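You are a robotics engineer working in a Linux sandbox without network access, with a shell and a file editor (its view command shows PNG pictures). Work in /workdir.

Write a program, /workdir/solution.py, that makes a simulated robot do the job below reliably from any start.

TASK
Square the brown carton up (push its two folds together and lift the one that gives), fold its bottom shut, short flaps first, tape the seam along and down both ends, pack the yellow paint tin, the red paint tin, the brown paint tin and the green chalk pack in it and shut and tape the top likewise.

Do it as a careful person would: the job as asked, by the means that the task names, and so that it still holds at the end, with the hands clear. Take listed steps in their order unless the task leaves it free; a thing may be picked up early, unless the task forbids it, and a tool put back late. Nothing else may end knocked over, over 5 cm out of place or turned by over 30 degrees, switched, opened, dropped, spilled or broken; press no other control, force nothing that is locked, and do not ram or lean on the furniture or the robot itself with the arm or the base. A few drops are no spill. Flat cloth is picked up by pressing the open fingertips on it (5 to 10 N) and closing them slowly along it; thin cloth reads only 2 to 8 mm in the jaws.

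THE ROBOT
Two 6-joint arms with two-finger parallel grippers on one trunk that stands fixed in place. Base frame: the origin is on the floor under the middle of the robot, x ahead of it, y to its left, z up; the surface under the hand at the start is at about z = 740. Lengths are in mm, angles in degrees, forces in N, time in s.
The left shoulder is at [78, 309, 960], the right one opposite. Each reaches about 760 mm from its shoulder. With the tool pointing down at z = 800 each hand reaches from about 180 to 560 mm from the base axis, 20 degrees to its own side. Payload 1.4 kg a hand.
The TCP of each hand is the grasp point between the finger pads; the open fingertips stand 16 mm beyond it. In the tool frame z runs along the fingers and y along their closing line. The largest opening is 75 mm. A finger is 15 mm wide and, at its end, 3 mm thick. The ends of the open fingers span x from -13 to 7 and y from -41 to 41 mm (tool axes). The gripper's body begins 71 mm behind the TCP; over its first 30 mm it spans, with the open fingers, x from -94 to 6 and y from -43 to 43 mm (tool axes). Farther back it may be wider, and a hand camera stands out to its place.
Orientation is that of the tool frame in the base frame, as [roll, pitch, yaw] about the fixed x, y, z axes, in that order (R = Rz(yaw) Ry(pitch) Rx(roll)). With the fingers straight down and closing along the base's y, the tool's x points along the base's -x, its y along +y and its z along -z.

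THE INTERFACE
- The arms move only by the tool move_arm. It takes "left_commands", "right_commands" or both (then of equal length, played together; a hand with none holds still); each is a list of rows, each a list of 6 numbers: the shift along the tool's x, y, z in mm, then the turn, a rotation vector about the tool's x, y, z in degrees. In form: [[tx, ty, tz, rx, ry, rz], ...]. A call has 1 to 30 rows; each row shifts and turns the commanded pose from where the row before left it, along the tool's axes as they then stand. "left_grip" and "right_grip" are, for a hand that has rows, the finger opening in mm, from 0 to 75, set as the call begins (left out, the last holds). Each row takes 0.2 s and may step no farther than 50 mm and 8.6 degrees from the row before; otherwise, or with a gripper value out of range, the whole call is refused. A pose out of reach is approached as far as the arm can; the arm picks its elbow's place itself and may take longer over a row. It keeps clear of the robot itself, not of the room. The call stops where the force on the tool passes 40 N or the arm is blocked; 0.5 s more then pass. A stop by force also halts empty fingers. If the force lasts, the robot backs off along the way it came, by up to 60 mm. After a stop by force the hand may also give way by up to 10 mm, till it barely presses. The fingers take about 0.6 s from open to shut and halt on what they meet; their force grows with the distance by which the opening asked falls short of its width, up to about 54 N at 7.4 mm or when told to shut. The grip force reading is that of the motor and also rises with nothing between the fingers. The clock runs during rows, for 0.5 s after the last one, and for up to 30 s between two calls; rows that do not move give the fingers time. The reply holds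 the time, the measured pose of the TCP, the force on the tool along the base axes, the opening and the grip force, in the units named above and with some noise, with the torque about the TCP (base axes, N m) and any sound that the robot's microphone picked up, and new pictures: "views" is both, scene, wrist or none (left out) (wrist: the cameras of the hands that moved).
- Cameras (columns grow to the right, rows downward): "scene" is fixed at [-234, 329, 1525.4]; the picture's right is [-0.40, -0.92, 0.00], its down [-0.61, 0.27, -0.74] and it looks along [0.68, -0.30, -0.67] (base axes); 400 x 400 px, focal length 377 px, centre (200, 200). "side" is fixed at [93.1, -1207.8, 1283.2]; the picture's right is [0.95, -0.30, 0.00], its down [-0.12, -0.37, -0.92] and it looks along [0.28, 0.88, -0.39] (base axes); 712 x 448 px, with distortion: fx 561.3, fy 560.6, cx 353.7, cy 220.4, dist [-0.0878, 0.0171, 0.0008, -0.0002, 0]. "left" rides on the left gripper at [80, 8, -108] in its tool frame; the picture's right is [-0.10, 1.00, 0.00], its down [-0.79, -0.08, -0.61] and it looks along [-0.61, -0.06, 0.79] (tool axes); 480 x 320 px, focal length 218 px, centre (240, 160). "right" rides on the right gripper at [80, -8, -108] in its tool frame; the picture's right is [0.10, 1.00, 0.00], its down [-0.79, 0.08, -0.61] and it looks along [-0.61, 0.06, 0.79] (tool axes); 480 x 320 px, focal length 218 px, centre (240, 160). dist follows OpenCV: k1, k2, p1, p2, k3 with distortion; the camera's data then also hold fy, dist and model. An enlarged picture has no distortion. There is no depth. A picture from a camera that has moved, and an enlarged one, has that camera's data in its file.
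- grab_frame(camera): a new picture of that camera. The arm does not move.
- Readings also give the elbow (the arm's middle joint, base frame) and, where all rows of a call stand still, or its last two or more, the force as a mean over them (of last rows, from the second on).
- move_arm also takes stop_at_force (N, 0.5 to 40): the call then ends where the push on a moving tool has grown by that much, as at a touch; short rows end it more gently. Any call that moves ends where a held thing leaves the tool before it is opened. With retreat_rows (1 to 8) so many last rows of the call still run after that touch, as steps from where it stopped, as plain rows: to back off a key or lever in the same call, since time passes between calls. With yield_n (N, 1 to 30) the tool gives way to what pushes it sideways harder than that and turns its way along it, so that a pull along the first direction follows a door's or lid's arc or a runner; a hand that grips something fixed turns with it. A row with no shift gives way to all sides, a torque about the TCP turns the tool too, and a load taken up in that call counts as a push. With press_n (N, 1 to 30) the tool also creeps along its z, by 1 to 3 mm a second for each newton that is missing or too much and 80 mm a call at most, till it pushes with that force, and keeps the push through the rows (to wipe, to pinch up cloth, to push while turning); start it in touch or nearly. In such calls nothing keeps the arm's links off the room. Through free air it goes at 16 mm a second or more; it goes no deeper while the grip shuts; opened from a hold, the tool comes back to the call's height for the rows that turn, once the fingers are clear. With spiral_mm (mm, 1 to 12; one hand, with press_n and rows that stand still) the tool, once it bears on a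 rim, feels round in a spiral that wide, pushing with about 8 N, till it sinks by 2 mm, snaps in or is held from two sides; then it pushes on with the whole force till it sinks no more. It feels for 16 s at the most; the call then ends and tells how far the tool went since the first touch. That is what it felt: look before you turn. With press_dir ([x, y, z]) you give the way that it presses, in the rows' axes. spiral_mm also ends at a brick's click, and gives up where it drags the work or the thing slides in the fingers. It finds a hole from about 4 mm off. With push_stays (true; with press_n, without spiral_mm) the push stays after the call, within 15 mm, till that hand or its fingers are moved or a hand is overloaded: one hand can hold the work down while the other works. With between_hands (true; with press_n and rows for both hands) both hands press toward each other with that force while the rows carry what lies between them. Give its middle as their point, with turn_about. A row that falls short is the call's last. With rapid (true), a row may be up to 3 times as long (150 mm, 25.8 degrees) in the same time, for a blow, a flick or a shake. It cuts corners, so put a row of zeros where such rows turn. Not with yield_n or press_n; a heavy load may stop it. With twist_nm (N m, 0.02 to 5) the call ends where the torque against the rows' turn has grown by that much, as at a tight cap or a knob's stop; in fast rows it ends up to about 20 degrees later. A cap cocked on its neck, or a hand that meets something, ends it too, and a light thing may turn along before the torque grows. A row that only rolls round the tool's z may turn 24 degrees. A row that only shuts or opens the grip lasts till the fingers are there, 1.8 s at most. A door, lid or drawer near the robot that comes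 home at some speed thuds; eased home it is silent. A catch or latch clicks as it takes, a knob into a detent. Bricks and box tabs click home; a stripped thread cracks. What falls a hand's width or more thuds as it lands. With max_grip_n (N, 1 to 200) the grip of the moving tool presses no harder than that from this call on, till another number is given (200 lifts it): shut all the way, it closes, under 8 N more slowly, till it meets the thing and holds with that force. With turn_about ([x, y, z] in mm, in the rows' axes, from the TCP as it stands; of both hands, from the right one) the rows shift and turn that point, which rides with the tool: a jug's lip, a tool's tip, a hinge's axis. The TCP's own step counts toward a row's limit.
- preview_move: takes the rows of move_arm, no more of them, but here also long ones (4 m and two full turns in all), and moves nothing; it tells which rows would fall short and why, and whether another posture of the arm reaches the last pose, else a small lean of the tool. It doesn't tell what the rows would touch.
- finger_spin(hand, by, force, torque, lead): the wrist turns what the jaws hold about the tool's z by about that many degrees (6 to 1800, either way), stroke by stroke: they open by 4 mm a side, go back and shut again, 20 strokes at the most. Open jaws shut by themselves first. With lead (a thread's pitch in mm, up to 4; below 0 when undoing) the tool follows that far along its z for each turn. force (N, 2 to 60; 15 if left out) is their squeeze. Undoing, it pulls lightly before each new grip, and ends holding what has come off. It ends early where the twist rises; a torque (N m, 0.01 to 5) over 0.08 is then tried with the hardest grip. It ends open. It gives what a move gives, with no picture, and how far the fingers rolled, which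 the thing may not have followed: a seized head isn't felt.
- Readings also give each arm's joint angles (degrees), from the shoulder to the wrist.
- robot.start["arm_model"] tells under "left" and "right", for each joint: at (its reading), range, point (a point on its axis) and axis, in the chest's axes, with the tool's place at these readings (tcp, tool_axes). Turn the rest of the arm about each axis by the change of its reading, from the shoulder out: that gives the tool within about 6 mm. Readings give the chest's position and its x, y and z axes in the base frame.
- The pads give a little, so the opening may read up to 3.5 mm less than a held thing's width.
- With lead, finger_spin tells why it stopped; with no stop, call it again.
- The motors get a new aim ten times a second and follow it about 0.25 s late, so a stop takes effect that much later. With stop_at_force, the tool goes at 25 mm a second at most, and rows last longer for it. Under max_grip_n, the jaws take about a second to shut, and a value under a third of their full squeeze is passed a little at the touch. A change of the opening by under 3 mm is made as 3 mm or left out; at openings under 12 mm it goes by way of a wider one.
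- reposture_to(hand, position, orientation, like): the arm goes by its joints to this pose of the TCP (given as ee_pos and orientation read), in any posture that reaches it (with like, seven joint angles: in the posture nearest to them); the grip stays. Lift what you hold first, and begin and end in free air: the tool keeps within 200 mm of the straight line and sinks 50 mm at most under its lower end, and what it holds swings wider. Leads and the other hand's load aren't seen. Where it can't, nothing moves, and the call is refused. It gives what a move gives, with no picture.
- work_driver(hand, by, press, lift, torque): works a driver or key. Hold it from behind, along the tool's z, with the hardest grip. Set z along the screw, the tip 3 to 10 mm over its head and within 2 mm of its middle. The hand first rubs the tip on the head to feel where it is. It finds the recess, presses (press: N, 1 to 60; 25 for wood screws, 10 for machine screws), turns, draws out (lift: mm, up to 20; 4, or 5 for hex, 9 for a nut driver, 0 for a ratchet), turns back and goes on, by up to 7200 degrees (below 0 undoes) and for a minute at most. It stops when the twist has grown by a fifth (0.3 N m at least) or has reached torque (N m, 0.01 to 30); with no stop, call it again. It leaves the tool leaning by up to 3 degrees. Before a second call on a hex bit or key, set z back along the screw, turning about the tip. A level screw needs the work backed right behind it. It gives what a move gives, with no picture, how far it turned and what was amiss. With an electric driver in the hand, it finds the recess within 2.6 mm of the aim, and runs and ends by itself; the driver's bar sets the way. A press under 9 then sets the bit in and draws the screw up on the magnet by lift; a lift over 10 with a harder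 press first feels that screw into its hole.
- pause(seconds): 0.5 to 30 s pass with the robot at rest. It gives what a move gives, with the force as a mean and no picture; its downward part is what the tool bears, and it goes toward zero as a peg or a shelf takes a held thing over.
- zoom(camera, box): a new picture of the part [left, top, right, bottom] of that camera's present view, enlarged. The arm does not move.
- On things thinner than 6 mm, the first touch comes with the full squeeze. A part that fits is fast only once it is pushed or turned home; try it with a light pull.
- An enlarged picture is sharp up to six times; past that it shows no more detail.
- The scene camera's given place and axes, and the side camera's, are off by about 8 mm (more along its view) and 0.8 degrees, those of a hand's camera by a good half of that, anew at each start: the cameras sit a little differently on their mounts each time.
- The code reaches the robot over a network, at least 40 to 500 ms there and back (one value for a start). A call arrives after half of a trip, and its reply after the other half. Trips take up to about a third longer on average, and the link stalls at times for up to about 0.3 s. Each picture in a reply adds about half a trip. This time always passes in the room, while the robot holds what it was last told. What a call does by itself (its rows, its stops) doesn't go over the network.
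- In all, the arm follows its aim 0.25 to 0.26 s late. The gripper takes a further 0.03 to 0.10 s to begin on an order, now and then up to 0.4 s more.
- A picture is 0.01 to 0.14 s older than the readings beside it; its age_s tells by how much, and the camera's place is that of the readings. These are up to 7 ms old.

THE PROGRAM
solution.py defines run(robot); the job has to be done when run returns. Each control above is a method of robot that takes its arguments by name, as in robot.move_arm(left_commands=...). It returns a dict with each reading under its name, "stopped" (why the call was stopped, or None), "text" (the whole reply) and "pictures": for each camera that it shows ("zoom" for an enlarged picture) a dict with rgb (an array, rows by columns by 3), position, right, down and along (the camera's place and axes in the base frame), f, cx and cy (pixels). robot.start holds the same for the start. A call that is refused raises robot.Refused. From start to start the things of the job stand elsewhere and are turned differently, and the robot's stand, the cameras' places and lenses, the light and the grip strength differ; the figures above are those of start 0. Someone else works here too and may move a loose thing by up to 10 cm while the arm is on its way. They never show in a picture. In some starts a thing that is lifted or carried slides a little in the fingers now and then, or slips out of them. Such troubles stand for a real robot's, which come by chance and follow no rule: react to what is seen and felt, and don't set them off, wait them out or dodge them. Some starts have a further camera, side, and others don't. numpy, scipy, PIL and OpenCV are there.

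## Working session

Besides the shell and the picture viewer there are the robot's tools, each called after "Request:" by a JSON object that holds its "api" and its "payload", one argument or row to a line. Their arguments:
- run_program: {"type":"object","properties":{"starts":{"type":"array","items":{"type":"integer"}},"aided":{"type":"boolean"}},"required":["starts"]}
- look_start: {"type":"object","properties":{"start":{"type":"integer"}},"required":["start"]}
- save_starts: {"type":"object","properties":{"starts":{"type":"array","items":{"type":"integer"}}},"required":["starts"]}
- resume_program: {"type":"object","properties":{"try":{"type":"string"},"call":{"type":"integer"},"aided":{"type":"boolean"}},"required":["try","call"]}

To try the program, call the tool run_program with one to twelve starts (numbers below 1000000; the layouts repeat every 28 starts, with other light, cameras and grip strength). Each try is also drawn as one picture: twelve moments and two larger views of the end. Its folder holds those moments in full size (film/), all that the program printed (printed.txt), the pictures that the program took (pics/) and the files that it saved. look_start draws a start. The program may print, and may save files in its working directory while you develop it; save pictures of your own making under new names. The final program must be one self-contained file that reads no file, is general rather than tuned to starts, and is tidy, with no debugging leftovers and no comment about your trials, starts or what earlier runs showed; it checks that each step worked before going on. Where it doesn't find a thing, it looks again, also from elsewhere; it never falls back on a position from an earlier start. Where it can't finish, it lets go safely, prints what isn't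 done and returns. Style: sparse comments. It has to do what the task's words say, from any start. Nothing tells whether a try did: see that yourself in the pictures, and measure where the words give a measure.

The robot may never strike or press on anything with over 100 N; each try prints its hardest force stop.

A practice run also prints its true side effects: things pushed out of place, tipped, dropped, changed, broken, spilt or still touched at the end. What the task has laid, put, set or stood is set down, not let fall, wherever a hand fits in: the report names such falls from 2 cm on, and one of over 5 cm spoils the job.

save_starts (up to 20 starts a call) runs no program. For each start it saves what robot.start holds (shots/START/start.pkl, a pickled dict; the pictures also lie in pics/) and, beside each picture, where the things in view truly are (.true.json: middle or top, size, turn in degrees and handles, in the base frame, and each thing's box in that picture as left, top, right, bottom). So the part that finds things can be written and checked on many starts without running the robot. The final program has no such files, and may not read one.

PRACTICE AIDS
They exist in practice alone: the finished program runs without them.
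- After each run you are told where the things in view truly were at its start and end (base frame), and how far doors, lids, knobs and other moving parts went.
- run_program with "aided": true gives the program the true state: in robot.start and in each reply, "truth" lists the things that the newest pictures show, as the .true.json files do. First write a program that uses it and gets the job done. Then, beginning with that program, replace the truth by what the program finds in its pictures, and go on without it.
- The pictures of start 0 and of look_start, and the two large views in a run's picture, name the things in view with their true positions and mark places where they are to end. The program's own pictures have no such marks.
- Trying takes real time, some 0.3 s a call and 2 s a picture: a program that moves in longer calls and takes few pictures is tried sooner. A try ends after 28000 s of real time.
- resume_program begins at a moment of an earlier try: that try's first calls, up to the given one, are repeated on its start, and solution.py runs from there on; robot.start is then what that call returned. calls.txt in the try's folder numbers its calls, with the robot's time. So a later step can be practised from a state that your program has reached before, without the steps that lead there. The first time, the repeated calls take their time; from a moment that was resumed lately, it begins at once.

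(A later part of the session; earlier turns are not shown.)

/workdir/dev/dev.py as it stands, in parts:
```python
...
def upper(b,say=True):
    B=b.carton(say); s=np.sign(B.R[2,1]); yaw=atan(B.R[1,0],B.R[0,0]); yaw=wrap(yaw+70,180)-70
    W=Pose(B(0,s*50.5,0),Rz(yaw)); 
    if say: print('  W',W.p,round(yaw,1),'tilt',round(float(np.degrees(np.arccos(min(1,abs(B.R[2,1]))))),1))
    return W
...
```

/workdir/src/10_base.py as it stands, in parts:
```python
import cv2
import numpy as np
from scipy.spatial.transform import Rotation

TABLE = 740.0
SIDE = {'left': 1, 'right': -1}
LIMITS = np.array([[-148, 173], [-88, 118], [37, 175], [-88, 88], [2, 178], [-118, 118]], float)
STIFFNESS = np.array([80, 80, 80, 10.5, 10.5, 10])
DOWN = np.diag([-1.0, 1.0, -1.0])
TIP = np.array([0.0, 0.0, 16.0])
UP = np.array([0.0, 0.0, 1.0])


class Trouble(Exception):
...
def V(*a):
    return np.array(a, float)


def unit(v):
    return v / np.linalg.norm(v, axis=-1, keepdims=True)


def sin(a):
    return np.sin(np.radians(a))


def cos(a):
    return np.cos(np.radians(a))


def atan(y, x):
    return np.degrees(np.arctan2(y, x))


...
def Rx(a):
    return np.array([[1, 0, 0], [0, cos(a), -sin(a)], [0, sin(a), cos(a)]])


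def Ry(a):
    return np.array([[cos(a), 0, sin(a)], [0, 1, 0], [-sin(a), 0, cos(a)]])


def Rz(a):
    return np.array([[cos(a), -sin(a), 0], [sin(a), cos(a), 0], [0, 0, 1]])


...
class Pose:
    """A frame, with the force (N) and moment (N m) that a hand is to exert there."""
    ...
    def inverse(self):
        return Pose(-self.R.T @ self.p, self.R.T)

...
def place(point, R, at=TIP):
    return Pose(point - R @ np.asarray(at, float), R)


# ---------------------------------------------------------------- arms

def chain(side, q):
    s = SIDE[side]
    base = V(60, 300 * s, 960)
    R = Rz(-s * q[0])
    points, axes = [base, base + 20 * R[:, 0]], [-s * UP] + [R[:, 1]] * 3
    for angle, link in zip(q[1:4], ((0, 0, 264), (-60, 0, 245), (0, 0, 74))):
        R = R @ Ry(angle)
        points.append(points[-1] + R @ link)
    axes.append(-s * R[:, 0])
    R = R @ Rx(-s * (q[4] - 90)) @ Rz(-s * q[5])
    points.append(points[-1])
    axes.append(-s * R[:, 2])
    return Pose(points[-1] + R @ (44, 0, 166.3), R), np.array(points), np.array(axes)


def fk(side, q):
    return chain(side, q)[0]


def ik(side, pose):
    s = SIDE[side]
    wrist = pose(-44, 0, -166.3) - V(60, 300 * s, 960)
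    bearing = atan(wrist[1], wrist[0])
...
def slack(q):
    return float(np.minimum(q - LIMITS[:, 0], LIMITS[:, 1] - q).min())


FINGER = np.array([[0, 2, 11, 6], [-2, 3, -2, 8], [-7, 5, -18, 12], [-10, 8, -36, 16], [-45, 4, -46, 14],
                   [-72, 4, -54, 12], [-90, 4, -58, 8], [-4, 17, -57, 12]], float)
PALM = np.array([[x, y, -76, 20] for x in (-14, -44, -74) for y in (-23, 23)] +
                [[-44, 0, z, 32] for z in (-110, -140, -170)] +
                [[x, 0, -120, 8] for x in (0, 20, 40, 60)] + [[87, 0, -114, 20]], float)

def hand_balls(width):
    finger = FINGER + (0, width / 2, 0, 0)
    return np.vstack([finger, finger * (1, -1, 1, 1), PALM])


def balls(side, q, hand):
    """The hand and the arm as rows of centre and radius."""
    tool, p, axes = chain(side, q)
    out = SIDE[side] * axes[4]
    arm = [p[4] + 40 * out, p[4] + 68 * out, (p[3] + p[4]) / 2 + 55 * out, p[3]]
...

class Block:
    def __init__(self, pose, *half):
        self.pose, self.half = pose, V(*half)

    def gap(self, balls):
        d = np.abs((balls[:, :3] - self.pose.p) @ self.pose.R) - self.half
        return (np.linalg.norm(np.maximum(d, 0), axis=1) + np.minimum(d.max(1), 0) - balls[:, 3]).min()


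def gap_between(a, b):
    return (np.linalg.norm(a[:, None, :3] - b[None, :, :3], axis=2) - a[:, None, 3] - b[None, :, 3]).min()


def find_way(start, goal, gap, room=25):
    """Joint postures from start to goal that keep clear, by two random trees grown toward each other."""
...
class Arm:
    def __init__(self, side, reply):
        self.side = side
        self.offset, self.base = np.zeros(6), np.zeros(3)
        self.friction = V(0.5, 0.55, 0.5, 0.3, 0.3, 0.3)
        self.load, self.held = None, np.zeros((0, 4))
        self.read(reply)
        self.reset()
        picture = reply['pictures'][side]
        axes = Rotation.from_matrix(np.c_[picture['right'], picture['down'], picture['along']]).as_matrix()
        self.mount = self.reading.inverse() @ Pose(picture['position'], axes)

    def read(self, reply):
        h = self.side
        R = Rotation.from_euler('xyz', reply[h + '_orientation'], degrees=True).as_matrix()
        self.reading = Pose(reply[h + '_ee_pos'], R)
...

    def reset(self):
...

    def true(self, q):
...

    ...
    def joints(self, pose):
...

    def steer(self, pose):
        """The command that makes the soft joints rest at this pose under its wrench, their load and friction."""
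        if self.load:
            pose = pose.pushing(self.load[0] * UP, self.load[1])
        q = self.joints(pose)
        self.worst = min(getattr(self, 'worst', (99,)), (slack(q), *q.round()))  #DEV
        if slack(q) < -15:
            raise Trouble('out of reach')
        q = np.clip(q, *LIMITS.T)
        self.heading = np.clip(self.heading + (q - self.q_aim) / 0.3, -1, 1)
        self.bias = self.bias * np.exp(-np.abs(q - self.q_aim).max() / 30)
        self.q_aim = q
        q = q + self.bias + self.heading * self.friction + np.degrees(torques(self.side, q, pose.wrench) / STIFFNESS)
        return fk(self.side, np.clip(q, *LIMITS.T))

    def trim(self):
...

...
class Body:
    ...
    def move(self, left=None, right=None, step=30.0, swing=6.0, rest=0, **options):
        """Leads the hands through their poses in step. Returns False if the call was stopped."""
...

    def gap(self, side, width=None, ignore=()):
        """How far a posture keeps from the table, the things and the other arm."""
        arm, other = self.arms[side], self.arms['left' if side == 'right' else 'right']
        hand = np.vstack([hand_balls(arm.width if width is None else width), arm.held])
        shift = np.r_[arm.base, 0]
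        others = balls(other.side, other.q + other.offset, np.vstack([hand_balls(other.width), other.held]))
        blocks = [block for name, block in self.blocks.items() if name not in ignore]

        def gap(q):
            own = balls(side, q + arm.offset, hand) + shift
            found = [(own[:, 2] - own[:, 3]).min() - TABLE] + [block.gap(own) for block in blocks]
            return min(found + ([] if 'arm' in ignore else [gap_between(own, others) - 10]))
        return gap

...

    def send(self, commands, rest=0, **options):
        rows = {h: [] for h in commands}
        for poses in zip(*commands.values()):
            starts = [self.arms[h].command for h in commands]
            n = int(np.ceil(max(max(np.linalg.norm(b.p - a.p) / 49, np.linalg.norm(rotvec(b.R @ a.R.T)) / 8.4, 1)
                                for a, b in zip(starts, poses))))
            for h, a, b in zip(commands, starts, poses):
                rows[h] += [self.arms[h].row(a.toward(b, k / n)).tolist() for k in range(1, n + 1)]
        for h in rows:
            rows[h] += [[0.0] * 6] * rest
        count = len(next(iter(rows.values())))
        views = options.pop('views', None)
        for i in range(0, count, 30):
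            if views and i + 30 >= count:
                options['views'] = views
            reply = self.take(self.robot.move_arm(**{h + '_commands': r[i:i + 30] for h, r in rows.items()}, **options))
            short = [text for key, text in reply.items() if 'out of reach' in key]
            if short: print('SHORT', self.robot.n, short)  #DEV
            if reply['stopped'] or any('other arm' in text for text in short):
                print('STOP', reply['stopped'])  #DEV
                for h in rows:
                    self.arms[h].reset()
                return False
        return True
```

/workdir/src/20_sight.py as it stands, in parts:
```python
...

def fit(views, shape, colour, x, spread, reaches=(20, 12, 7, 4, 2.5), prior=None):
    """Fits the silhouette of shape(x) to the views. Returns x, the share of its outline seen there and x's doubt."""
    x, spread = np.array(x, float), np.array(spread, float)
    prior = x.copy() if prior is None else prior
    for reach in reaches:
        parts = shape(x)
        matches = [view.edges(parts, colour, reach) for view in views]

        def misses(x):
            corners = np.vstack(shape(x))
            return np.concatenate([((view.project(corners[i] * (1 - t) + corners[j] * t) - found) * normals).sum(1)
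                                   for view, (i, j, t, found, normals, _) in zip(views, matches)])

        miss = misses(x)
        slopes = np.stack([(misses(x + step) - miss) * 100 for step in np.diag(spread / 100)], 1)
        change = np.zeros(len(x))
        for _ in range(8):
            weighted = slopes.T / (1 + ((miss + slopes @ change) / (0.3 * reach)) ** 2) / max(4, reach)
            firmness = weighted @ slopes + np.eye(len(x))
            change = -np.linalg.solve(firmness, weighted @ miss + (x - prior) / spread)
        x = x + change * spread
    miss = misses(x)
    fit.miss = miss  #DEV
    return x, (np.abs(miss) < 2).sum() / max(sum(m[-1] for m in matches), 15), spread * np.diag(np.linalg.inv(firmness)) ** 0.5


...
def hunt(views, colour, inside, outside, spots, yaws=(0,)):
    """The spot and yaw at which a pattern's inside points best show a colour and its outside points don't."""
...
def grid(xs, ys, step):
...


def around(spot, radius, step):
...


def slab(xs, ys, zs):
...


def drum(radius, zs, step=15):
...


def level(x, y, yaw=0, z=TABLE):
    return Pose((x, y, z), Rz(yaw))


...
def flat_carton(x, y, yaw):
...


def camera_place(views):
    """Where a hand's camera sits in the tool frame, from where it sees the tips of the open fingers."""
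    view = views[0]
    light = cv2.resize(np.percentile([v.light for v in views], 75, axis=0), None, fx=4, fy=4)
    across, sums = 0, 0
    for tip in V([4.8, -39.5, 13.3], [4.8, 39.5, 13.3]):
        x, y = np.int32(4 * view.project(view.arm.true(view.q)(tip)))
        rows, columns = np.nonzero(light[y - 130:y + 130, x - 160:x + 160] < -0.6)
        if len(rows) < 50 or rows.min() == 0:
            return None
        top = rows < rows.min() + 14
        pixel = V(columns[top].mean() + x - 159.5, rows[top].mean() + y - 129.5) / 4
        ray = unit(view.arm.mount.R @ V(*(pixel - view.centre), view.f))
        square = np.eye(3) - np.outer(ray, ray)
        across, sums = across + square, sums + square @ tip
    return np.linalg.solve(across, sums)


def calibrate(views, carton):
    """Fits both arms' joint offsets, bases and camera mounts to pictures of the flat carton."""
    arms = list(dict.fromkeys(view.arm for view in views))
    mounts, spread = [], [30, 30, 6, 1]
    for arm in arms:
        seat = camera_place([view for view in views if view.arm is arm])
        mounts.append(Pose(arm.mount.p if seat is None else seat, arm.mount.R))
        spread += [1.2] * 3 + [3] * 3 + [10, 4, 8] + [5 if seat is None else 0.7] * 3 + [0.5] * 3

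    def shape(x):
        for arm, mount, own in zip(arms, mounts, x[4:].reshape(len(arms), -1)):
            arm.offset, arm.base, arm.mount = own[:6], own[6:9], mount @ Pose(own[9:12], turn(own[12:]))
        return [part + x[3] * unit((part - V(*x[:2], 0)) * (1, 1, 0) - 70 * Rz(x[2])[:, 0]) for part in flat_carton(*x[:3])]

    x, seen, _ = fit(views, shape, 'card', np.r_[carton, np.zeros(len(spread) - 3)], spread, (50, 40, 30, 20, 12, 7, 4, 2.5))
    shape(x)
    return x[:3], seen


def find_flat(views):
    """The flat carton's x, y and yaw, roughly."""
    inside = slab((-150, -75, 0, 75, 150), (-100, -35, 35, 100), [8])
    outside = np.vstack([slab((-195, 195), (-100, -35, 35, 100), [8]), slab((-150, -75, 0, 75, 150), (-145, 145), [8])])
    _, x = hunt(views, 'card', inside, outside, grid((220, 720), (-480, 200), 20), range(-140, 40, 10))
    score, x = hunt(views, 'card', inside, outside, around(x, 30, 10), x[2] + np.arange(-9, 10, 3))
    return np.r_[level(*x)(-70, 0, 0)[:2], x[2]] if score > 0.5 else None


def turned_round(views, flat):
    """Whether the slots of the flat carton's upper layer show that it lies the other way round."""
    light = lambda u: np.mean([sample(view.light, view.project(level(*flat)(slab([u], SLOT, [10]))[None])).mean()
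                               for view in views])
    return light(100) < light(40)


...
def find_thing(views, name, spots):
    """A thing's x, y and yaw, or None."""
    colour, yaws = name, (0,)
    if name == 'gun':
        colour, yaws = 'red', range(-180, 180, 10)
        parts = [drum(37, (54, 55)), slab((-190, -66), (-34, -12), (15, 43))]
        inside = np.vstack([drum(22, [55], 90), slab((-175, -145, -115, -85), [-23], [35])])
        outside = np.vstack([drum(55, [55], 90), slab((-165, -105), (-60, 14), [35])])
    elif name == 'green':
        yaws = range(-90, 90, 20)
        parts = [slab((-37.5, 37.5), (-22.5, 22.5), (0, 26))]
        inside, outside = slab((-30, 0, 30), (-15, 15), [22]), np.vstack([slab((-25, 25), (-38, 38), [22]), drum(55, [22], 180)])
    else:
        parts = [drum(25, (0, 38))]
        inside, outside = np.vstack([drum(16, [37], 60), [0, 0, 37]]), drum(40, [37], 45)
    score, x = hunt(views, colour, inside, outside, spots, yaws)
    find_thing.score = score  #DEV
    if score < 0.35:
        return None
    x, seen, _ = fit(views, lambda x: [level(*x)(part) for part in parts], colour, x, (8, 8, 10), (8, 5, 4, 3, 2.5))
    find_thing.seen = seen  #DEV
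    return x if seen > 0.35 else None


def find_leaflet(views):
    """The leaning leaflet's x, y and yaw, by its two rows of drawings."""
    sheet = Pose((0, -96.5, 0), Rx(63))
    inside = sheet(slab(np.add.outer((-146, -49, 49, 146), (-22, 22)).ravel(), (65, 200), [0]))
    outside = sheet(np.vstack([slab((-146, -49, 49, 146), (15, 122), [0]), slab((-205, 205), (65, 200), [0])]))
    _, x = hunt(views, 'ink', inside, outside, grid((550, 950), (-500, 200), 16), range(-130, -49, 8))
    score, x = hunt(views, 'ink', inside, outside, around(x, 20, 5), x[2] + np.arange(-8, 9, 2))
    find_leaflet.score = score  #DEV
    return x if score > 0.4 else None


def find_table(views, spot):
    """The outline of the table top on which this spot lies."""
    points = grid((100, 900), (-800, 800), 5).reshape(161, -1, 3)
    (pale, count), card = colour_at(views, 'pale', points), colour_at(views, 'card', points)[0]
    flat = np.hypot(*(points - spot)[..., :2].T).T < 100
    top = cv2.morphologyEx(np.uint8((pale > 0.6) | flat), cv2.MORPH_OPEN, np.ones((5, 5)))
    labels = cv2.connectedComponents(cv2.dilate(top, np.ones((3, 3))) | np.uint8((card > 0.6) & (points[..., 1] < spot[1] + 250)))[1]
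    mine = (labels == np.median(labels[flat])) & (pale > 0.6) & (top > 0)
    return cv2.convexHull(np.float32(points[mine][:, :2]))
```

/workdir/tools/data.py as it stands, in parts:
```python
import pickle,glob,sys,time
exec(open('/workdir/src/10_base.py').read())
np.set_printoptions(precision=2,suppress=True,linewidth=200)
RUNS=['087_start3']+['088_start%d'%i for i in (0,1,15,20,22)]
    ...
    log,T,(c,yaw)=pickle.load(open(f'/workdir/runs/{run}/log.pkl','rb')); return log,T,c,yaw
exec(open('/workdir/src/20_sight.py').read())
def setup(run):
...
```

View /workdir/scratch/a.png

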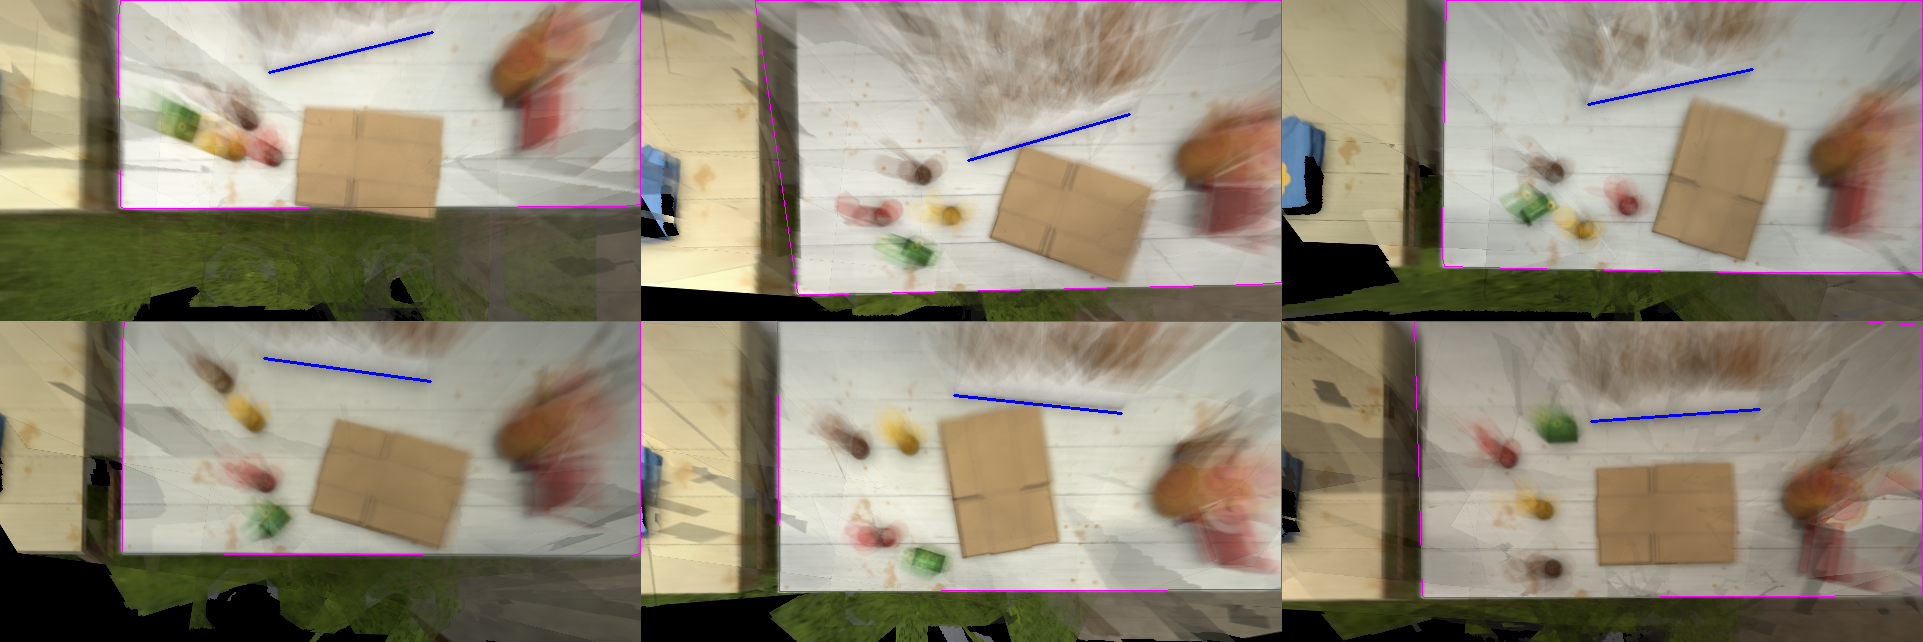

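```bash
cd /workdir && for f in h5 i1 i2 i3 i4 h1 h2; do echo "# $f"; cat dev/$f.py | cut -c1-260; done; grep -n "fold_short\|roll_flap" dev/g*.py | cut -c1-220
```

```text
# h5
def run(robot):
    b=Dev(robot,('073_start6',662))
    b.travel('left',Pose((300,420,1000),hand(30,20)),58)
    out=[]
    for R in (hand(0,0),hand(90,0)):
        b.travel('right',Pose((400,-330,900),R),58); b.settle('right')
        b.zoom('side',V(420,-330,1000),150); out.append(b.right.q+b.right.offset)
    pickle.dump(out,open('q.pkl','wb'))
# i1
def up(b):
    W=upper(b); W=Pose((*W.p[:2],b.top),W.R); block(b,W); return W
def run(robot):
    b=Dev(robot,('078_start6',867)); b.top=844.5
    G=up(b).inverse()@b.left.pose; fold_short(b,'right',G,0,0,168); letgo(b,'left'); home(b); W=up(b)
    G=hold(b,'right',W); G=up(b).inverse()@b.right.pose; fold_short(b,'left',G,0,0,168); letgo(b,'right'); home(b); W=up(b)
    drag(b,W,Pose((480,-120,844.5),Rz(-85))); home(b); W=up(b); b.zoom('scene',W.p,200)
# i2
def run(robot):
    b=Dev(robot,('079_start6',961)); b.top=844.5
    for s in (1,-1): long_flap(b,up(b),s)
    home(b); drag(b,up(b),Pose((430,-80,844.5),Rz(-30))); home(b); up(b)
# i3
def run(robot):
    b=Dev(robot,('084_start6',1058)); b.top=844.5
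    tape(b,up(b))
    b.travel('left',Pose((330,330,1000),hand(-30,30)),60); b.travel('right',(place(V(400,-470,830),Rz(65),NAT.p)@REV))
    W=up(b); b.zoom('scene',W.p,140); b.zoom('side',W.p,140)
    b.travel('left',place(W(-230,0,40),hand(yawof(W),50)),views='wrist')
# i4
def run(robot):
    b=Dev(robot,('082_start6',1065)); b.top=844.5
    W=Pose((460.1,5.9,844.5),Rz(-52.4)); r=Roller(b,W); Z=lambda: b.zoom('side',W(104,0,-50),70)
    Z(); print(r.at())
    r.step((115.5,-55),-90,0,2,False); print(b.reply['text']); Z()
    r.step((115.5,-55),-90,0,4,False); Z()
    r.step((115.5,-55),-90,0,6.5); Z()
    for z in (-45,-35,-25,-16,-10): r.step((115.5,z),-90,0,6.5); Z()
# h1
def run(robot):
    b=Dev(robot,('061_start6',521))
    W=Pose((446,-104,911.5),Rz(-21))
    b.left.reset(); print(b.left.q)
    b.move(left=[b.left.aim.moved(-3,3,12),b.left.aim.moved(-30,30,40)],step=15)
    b.blocks['box']=Block(W.moved(0,0,-85),104,76,88)
    b.travel('left',Pose((400,380,1000),hand(0,20)),0)
    G1=place(V(400,-470,769),Rz(65),NAT.p)
    b.travel('right',(G1@REV).moved(0,0,70)); put_gun(b,G1,REV)
    b.travel('right',Pose((400,-380,1000),hand(0,20)),75)
    W=upper(b); print(b.th['brown carton'])
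    b.zoom('scene',W(-100,0,-30),100); b.zoom('side',W(100,0,-30),120)
# h2
def run(robot):
    b=Dev(robot,('064_start6',540)); b.left.reset(); b.move(left=b.left.aim.moved(0,0,10),say=1)
    W=upper(b)
    two_hands(b,wayof((*W.p[:2],yawof(W),0),(420,-20,-50,0)),[(25,35,45,55),(140,160,180),(1,-1),[(0,20)]],turnby=-90)
    W=upper(b)
    two_hands(b,wayof((*W.p[:2],yawof(W),0),(470,0,-90,0)),[(25,35,45,55),(120,140,160,180),(1,-1),[(0,20)]])
    W=upper(b)
    two_hands(b,wayof((*W.p[:2],yawof(W),0),(400,0,-90,90)),[(45,55),(110,120),(1,-1),[(-25,-5)]])
dev/g4.py:4:    roll_flap(b,W,1,-83,80,-86); W=upper(b); block(b,W)
dev/g4.py:5:    roll_flap(b,W,-1,-83,80,-86); W=upper(b)
```

```bash
cd /workdir && python3 - <<'EOF'
s=open('src/10_base.py').read()
s=s.replace("import cv2\nimport numpy as np\n","from dataclasses import dataclass, replace\nfrom itertools import product\n\nimport cv2\nimport numpy as np\n")
s=s.replace("UP = np.array([0.0, 0.0, 1.0])\n","PAD = np.array([-3.0, 0.0, 16.0])\nUP = np.array([0.0, 0.0, 1.0])\n")
s=s.replace('''    return Pose(point - R @ np.asarray(at, float), R)
''','''    return Pose(point - R @ np.asarray(at, float), R)


def level(x, y, yaw=0, z=TABLE):
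    return Pose((x, y, z), Rz(yaw))


def hand(heading, tilt):
    """Fingers down, then swung forward by tilt toward the heading."""
    return Rz(heading) @ Ry(-tilt) @ DOWN


def best_of(options, margins, enough=np.inf):
    """The option whose smallest margin is the greatest, after that margin."""
    best = -np.inf, None
    for option in options:
        low = np.inf
        for margin in margins(option):
            low = min(low, margin)
            if low <= best[0]:
                break
        else:
            best = low, option
            if low >= enough:
                break
    return best
''')
i=s.index("def hand_balls"); j=s.index("class Block")
s=s[:i]+'''def hand_balls(width):
    finger = FINGER + (0, width / 2, 0, 0)
    return np.vstack([finger, finger * (1, -1, 1, 1), PALM])


SHUT, OPEN, NOTHING = hand_balls(0), hand_balls(75), np.zeros((0, 4))


'''+s[j:]
s=s.replace("self.load, self.held = None, np.zeros((0, 4))","self.load, self.held = None, NOTHING")
s=s.replace('''    def steer(self, pose):''','''    def balls(self, q, shape=None):
        """The hand and the arm as rows of centre and radius."""
        shape = np.vstack([hand_balls(self.width), self.held]) if shape is None else shape
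        tool, p, axes = chain(self.side, q + self.offset)
        out = SIDE[self.side] * axes[4]
        arm = [p[4] + 40 * out, p[4] + 68 * out, (p[3] + p[4]) / 2 + 55 * out, p[3]]
        arm += [p[2] + k * (p[3] - p[2]) for k in (0, 0.25, 0.5, 0.75)]
        return np.c_[np.vstack([tool(shape[:, :3]), arm]) + self.base, np.r_[shape[:, 3], 32, 32, 25, 42, 60, 55, 50, 45]]

    def steer(self, pose):''')
i=s.index("    def gap(self, side, width=None"); j=s.index("    def send(self, commands")
s=s[:i]+'''    def gap(self, side, width=0, ignore=()):
        """How far a posture keeps from the table, the things and the other arm."""
        arm, other = self.arms[side], self.arms[OTHER[side]]
        shape, others = np.vstack([hand_balls(max(arm.width, width)), arm.held]), other.balls(other.q)
        blocks = [block for name, block in self.blocks.items() if name not in ignore]

        def gap(q):
            own = arm.balls(q, shape)
            return min([height(own), gap_between(own, others) - 10] + [block.gap(own) for block in blocks])
        return gap

    def room(self, *ignore, **hands):
        """The least of the joints' slack (degrees) and half the gaps (mm) that these poses and hand shapes leave."""
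        found, shapes = [], []
        for side, (pose, shape) in hands.items():
            q = self.arms[side].joints(pose)
            if slack(q) < -6:
                return slack(q)
            shapes.append(self.arms[side].balls(q, shape))
            found += [slack(q)] + [block.gap(shapes[-1]) / 2 for name, block in self.blocks.items()
                                   if name != 'carton' and name not in ignore]
        return min(found + [gap_between(*shapes) / 1.5] if len(shapes) == 2 else found)

    def travel(self, side, pose, grip=None, ignore=(), **options):
        arm = self.arms[side]
        goal = np.clip(arm.joints(pose), *LIMITS.T)
        if grip is not None:
            options[side + '_grip'] = grip
        for _ in range(2):
            way = [arm.q_aim] + find_way(arm.q_aim, goal, self.gap(side, grip or 0, ignore))
            poses = []
            for a, b in zip(way, way[1:]):
                n = int(max(np.abs(b - a).max() / 7, np.linalg.norm(arm.true(b).p - arm.true(a).p) / 40)) + 1
                poses += [arm.true(a + (b - a) * k / n) for k in range(1, n + 1)]
            if self.move(**{side: poses}, step=48, swing=8.3, **options) and np.abs(arm.q - goal).max() < 4:
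                return
            print('TRAVEL AGAIN', side, arm.q - goal)  #DEV
            if len(arm.held) and arm.width < 8:
                break
            arm.reset()
        raise Trouble('the arm was stopped on its way')

    def settle(self, *hands, within=0.7):
        """Takes out what the joints fall short of their aim in free air."""
        for _ in range(5):
            arms = [a for a in map(self.arms.get, hands) if np.linalg.norm(a.pose.p - a.aim.p) > within]
            if not arms:
                break
            for arm in arms:
                arm.trim()
            self.move(**{arm.side: arm.aim for arm in arms})

    def grip(self, side, width):
        self.move(**{side: [self.arms[side].aim] * 4, side + '_grip': width})
        return self.arms[side].width

'''+s[j:]
s=s.replace("SIDE = {'left': 1, 'right': -1}\n","SIDE = {'left': 1, 'right': -1}\nOTHER = {'left': 'right', 'right': 'left'}\n")
s=s.replace("def gap_between(a, b):","def height(balls):\n    return (balls[:, 2] - balls[:, 3]).min() - TABLE\n\n\ndef gap_between(a, b):")
s=s.replace("        views = options.pop('views', None)\n","").replace("""            if views and i + 30 >= count:
                options['views'] = views
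""","")
open('src/10_base.py','w').write(s)

s=open('src/20_sight.py').read()
i=s.index("def level(x, y"); j=s.index("def camera_place")
s=s[:i]+'''@dataclass(frozen=True)
class Carton:
    """Where the carton rests and how it is folded.

    Its frame lies in the middle of the walls, x along the long ones and z toward the upper end. Roll is the turn
    from standing so, shear the angle between the walls. The flaps go round from the long one at -y; 0 is straight.
    """
    x: float
    y: float
    yaw: float
    roll: float = -90
    shear: float = 2.2
    upper: tuple = (0, 0, 0, 0)
    lower: tuple = (0, 0, 0, 0)

    def at(self, spot, **changes):
        return replace(self, x=spot[0], y=spot[1], yaw=spot[2], **changes)

    @property
    def spot(self):
        return V(self.x, self.y, self.yaw)

    @property
    def frame(self):
        R = Rz(self.yaw) @ Rx(-self.roll)
        return Pose((self.x, self.y, TABLE - (boards(self.shear, self.upper, self.lower) @ R[2]).min()), R)

    @property
    def rim(self):
        return self.frame @ Pose((0, 0, 50.5))

    @property
    def parts(self):
        return list(self.frame(boards(self.shear, self.upper, self.lower)))

    @property
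    def block(self):
        corners = boards(self.shear, self.upper, self.lower).reshape(-1, 3)
        low, high = corners.min(0), corners.max(0)
        return Block(self.frame @ Pose((low + high) / 2), *(high - low) / 2)


@lru_cache(200)
def boards(shear, upper, lower):
    lean = V(70 * cos(shear), 70 * sin(shear), 0)
    corners = V([-100, 0, 0], [100, 0, 0], [100, 0, 0], [-100, 0, 0]) + np.outer((-1, -1, 1, 1), lean)
    found = []
    for k, start in enumerate(corners):
        along = corners[(k + 1) % 4] - start
        width, wall = np.linalg.norm(along), Pose(start, Rz(atan(along[1], along[0])))
        found.append(wall(slab((-1.5, width + 1.5), (-3.5, 0), (-50.5, 50.5))))
        for end, angle in ((1, upper[k]), (-1, lower[k])):
            flap = wall @ Pose((0, 0, end * (50.5 - 3.5 * (k % 2))), Rx(-end * angle))
            found.append(flap(slab((3, width - 3), (-3.5, 0), (0, end * 71))))
    return np.array(found)


def find_carton(views, guess):
    """The carton near where it is thought to be, and the share of its outline that the views bear out."""
    def carton(x):
        return guess.at(x, shear=x[3], upper=tuple(x[4:8]), lower=tuple(x[8:]))

    flat = guess.shear < 5
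    spread = [30, 30, 10, 0.01 if flat else 3] + [0.01 if flat or a == 90 else 8 for a in guess.upper]
    spread += [0.01 if flat or a == 90 else 3 for a in guess.lower]
    x = np.r_[guess.spot, guess.shear, guess.upper, guess.lower]
    first = fit(views, lambda x: carton(x).parts, 'card', x, spread)
    if first[1] < 0.8:
        home = guess.at((0, 0, 0))
        walls = np.vstack(home.parts[::3]) - TABLE * UP
        inside = (walls - walls.mean(0)) * 0.9 + walls.mean(0)
        half = np.abs(np.vstack(home.parts)[:, :2]).max(0) + 15
        outside = np.vstack([slab((-half[0], half[0]), half[1] * V(-0.7, 0, 0.7), [0]),
                             slab(half[0] * V(-0.7, 0, 0.7), (-half[1], half[1]), [0])])
        x[:3] = hunt(views, 'card', inside, outside, around(guess.spot, 150, 10), guess.yaw + np.arange(-45, 46, 7.5))[1]
        first = max(first, fit(views, lambda x: carton(x).parts, 'card', x, spread), key=lambda found: found[1])
    return carton(first[0]), first[1]


'''+s[j:]
s=s.replace('''        return [part + x[3] * unit((part - V(*x[:2], 0)) * (1, 1, 0) - 70 * Rz(x[2])[:, 0]) for part in flat_carton(*x[:3])]
''','''        return [part + x[3] * unit((part - V(*x[:2], 0)) * (1, 1, 0)) for part in Carton(*x[:3]).parts]
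''').replace("np.r_[carton, np.zeros(len(spread) - 3)]","np.r_[spot, np.zeros(len(spread) - 3)]").replace("def calibrate(views, carton):","def calibrate(views, spot):")
s=s.replace("    return np.r_[level(*x)(-70, 0, 0)[:2], x[2]] if score > 0.5 else None","    return x if score > 0.4 else None")
s=s.replace("return light(100) < light(40)","return light(30) < light(-30)")
s=s.replace("points = grid((100, 900), (-800, 800), 5).reshape(161, -1, 3)","points = grid((100, 800), (-800, 800), 5).reshape(141, -1, 3)")
s=s.replace("    return x, (np.abs(miss) < 2).sum() / max(sum(m[-1] for m in matches), 15), spread * np.diag(np.linalg.inv(firmness)) ** 0.5","    return x, (np.abs(miss) < 2).sum() / max(sum(m[-1] for m in matches), 15)")
s=s.replace("Returns x, the share of its outline seen there and x's doubt.","Returns x and the share of the outline that is seen there.").replace("x, seen, _ = fit(","x, seen = fit(")
s=s.replace("reaches=(20, 12, 7, 4, 2.5), prior=None):","reaches=(25, 16, 10, 6, 4, 2.5)):").replace("    prior = x.copy() if prior is None else prior\n","    prior = x.copy()\n")
s=s.replace("parts = [drum(37, (54, 55)), slab((-190, -66), (-34, -12), (15, 43))]","parts = [drum(37, (54, 55)), slab((-190, -66), (-35, -13), (15, 43))]")
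open('src/20_sight.py','w').write(s)
s=open('src/10_base.py').read()
s=s.replace("from itertools import product\n","from functools import lru_cache\nfrom itertools import product\n")
open('src/10_base.py','w').write(s)
EOF
cat > scratch/c6.py <<'EOF'
exec(open('/workdir/tools/data.py').read())
for run in RUNS[1:]:
    arms,views,T,c,yaw=setup(run); F=level(*c[:2],yaw)@Pose((70,0,0)); x,q=calibrate(views,np.r_[F.p[:2],yaw]); G=level(*x)@F.inverse(); dy=x[2]-yaw
    t=T['red tape gun']; H=G@level(*t['centre'][:2],t['yaw'])@Pose((36,8.5,0)); R=[v for v in views if v.arm.side=='right']
    sh=lambda x:[(H@level(*x[:3],0))(p) for p in (drum(x[3],(x[4]-1,x[4])),slab(x[5:7],x[7:9],x[9:11]))]
    y,q=fit(R,sh,'red',[0,0,0,37,55,-190,-66,-34,-12,15,43],[5,5,.5,2,2,4,4,4,4,4,4],(6,4,3,2.5,2.5)); print(run,q,y,find_carton(views[6::4],Carton(*(x+(80,-40,20)))))
EOF
python3 scratch/c6.py | cut -c1-250
```

```text
088_start0 0.9498069498069498 [   1.11    0.97    0.21   37.87   53.39 -188.28  -61.    -35.02  -15.39   13.98   43.41] (Carton(x=np.float64(367.0774774513798), y=np.float64(-269.2560835014234), yaw=np.float64(-109.58850048641152), roll=-90, shear=np
088_start1 0.9067055393586005 [   0.89    1.5     0.34   38.12   53.89 -188.73  -62.16  -36.06  -15.82   14.97   43.11] (Carton(x=np.float64(444.42557691753797), y=np.float64(-289.2481854040357), yaw=np.float64(-17.472783169951715), roll=-90, shear=n
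088_start15 0.9347826086956522 [  -0.17    0.96    0.15   37.56   54.36 -188.05  -62.43  -34.23  -15.37   13.44   43.01] (Carton(x=np.float64(491.80136418677034), y=np.float64(-167.63340556637283), yaw=np.float64(-106.15081424609488), roll=-90, shear
088_start20 0.9891304347826086 [   2.14   -0.32    0.11   38.19   52.66 -189.97  -63.57  -34.56  -14.62   16.62   43.89] (Carton(x=np.float64(492.82390527101916), y=np.float64(-94.2759472772214), yaw=np.float64(9.831341373783395), roll=-90, shear=np.
088_start22 0.9281437125748503 [   1.77    1.45    0.3    38.18   52.34 -190.84  -63.77  -35.32  -17.27   16.21   45.69] (Carton(x=np.float64(411.5837035239175), y=np.float64(-155.44868915191304), yaw=np.float64(-88.78901314390576), roll=-90, shear=n
```

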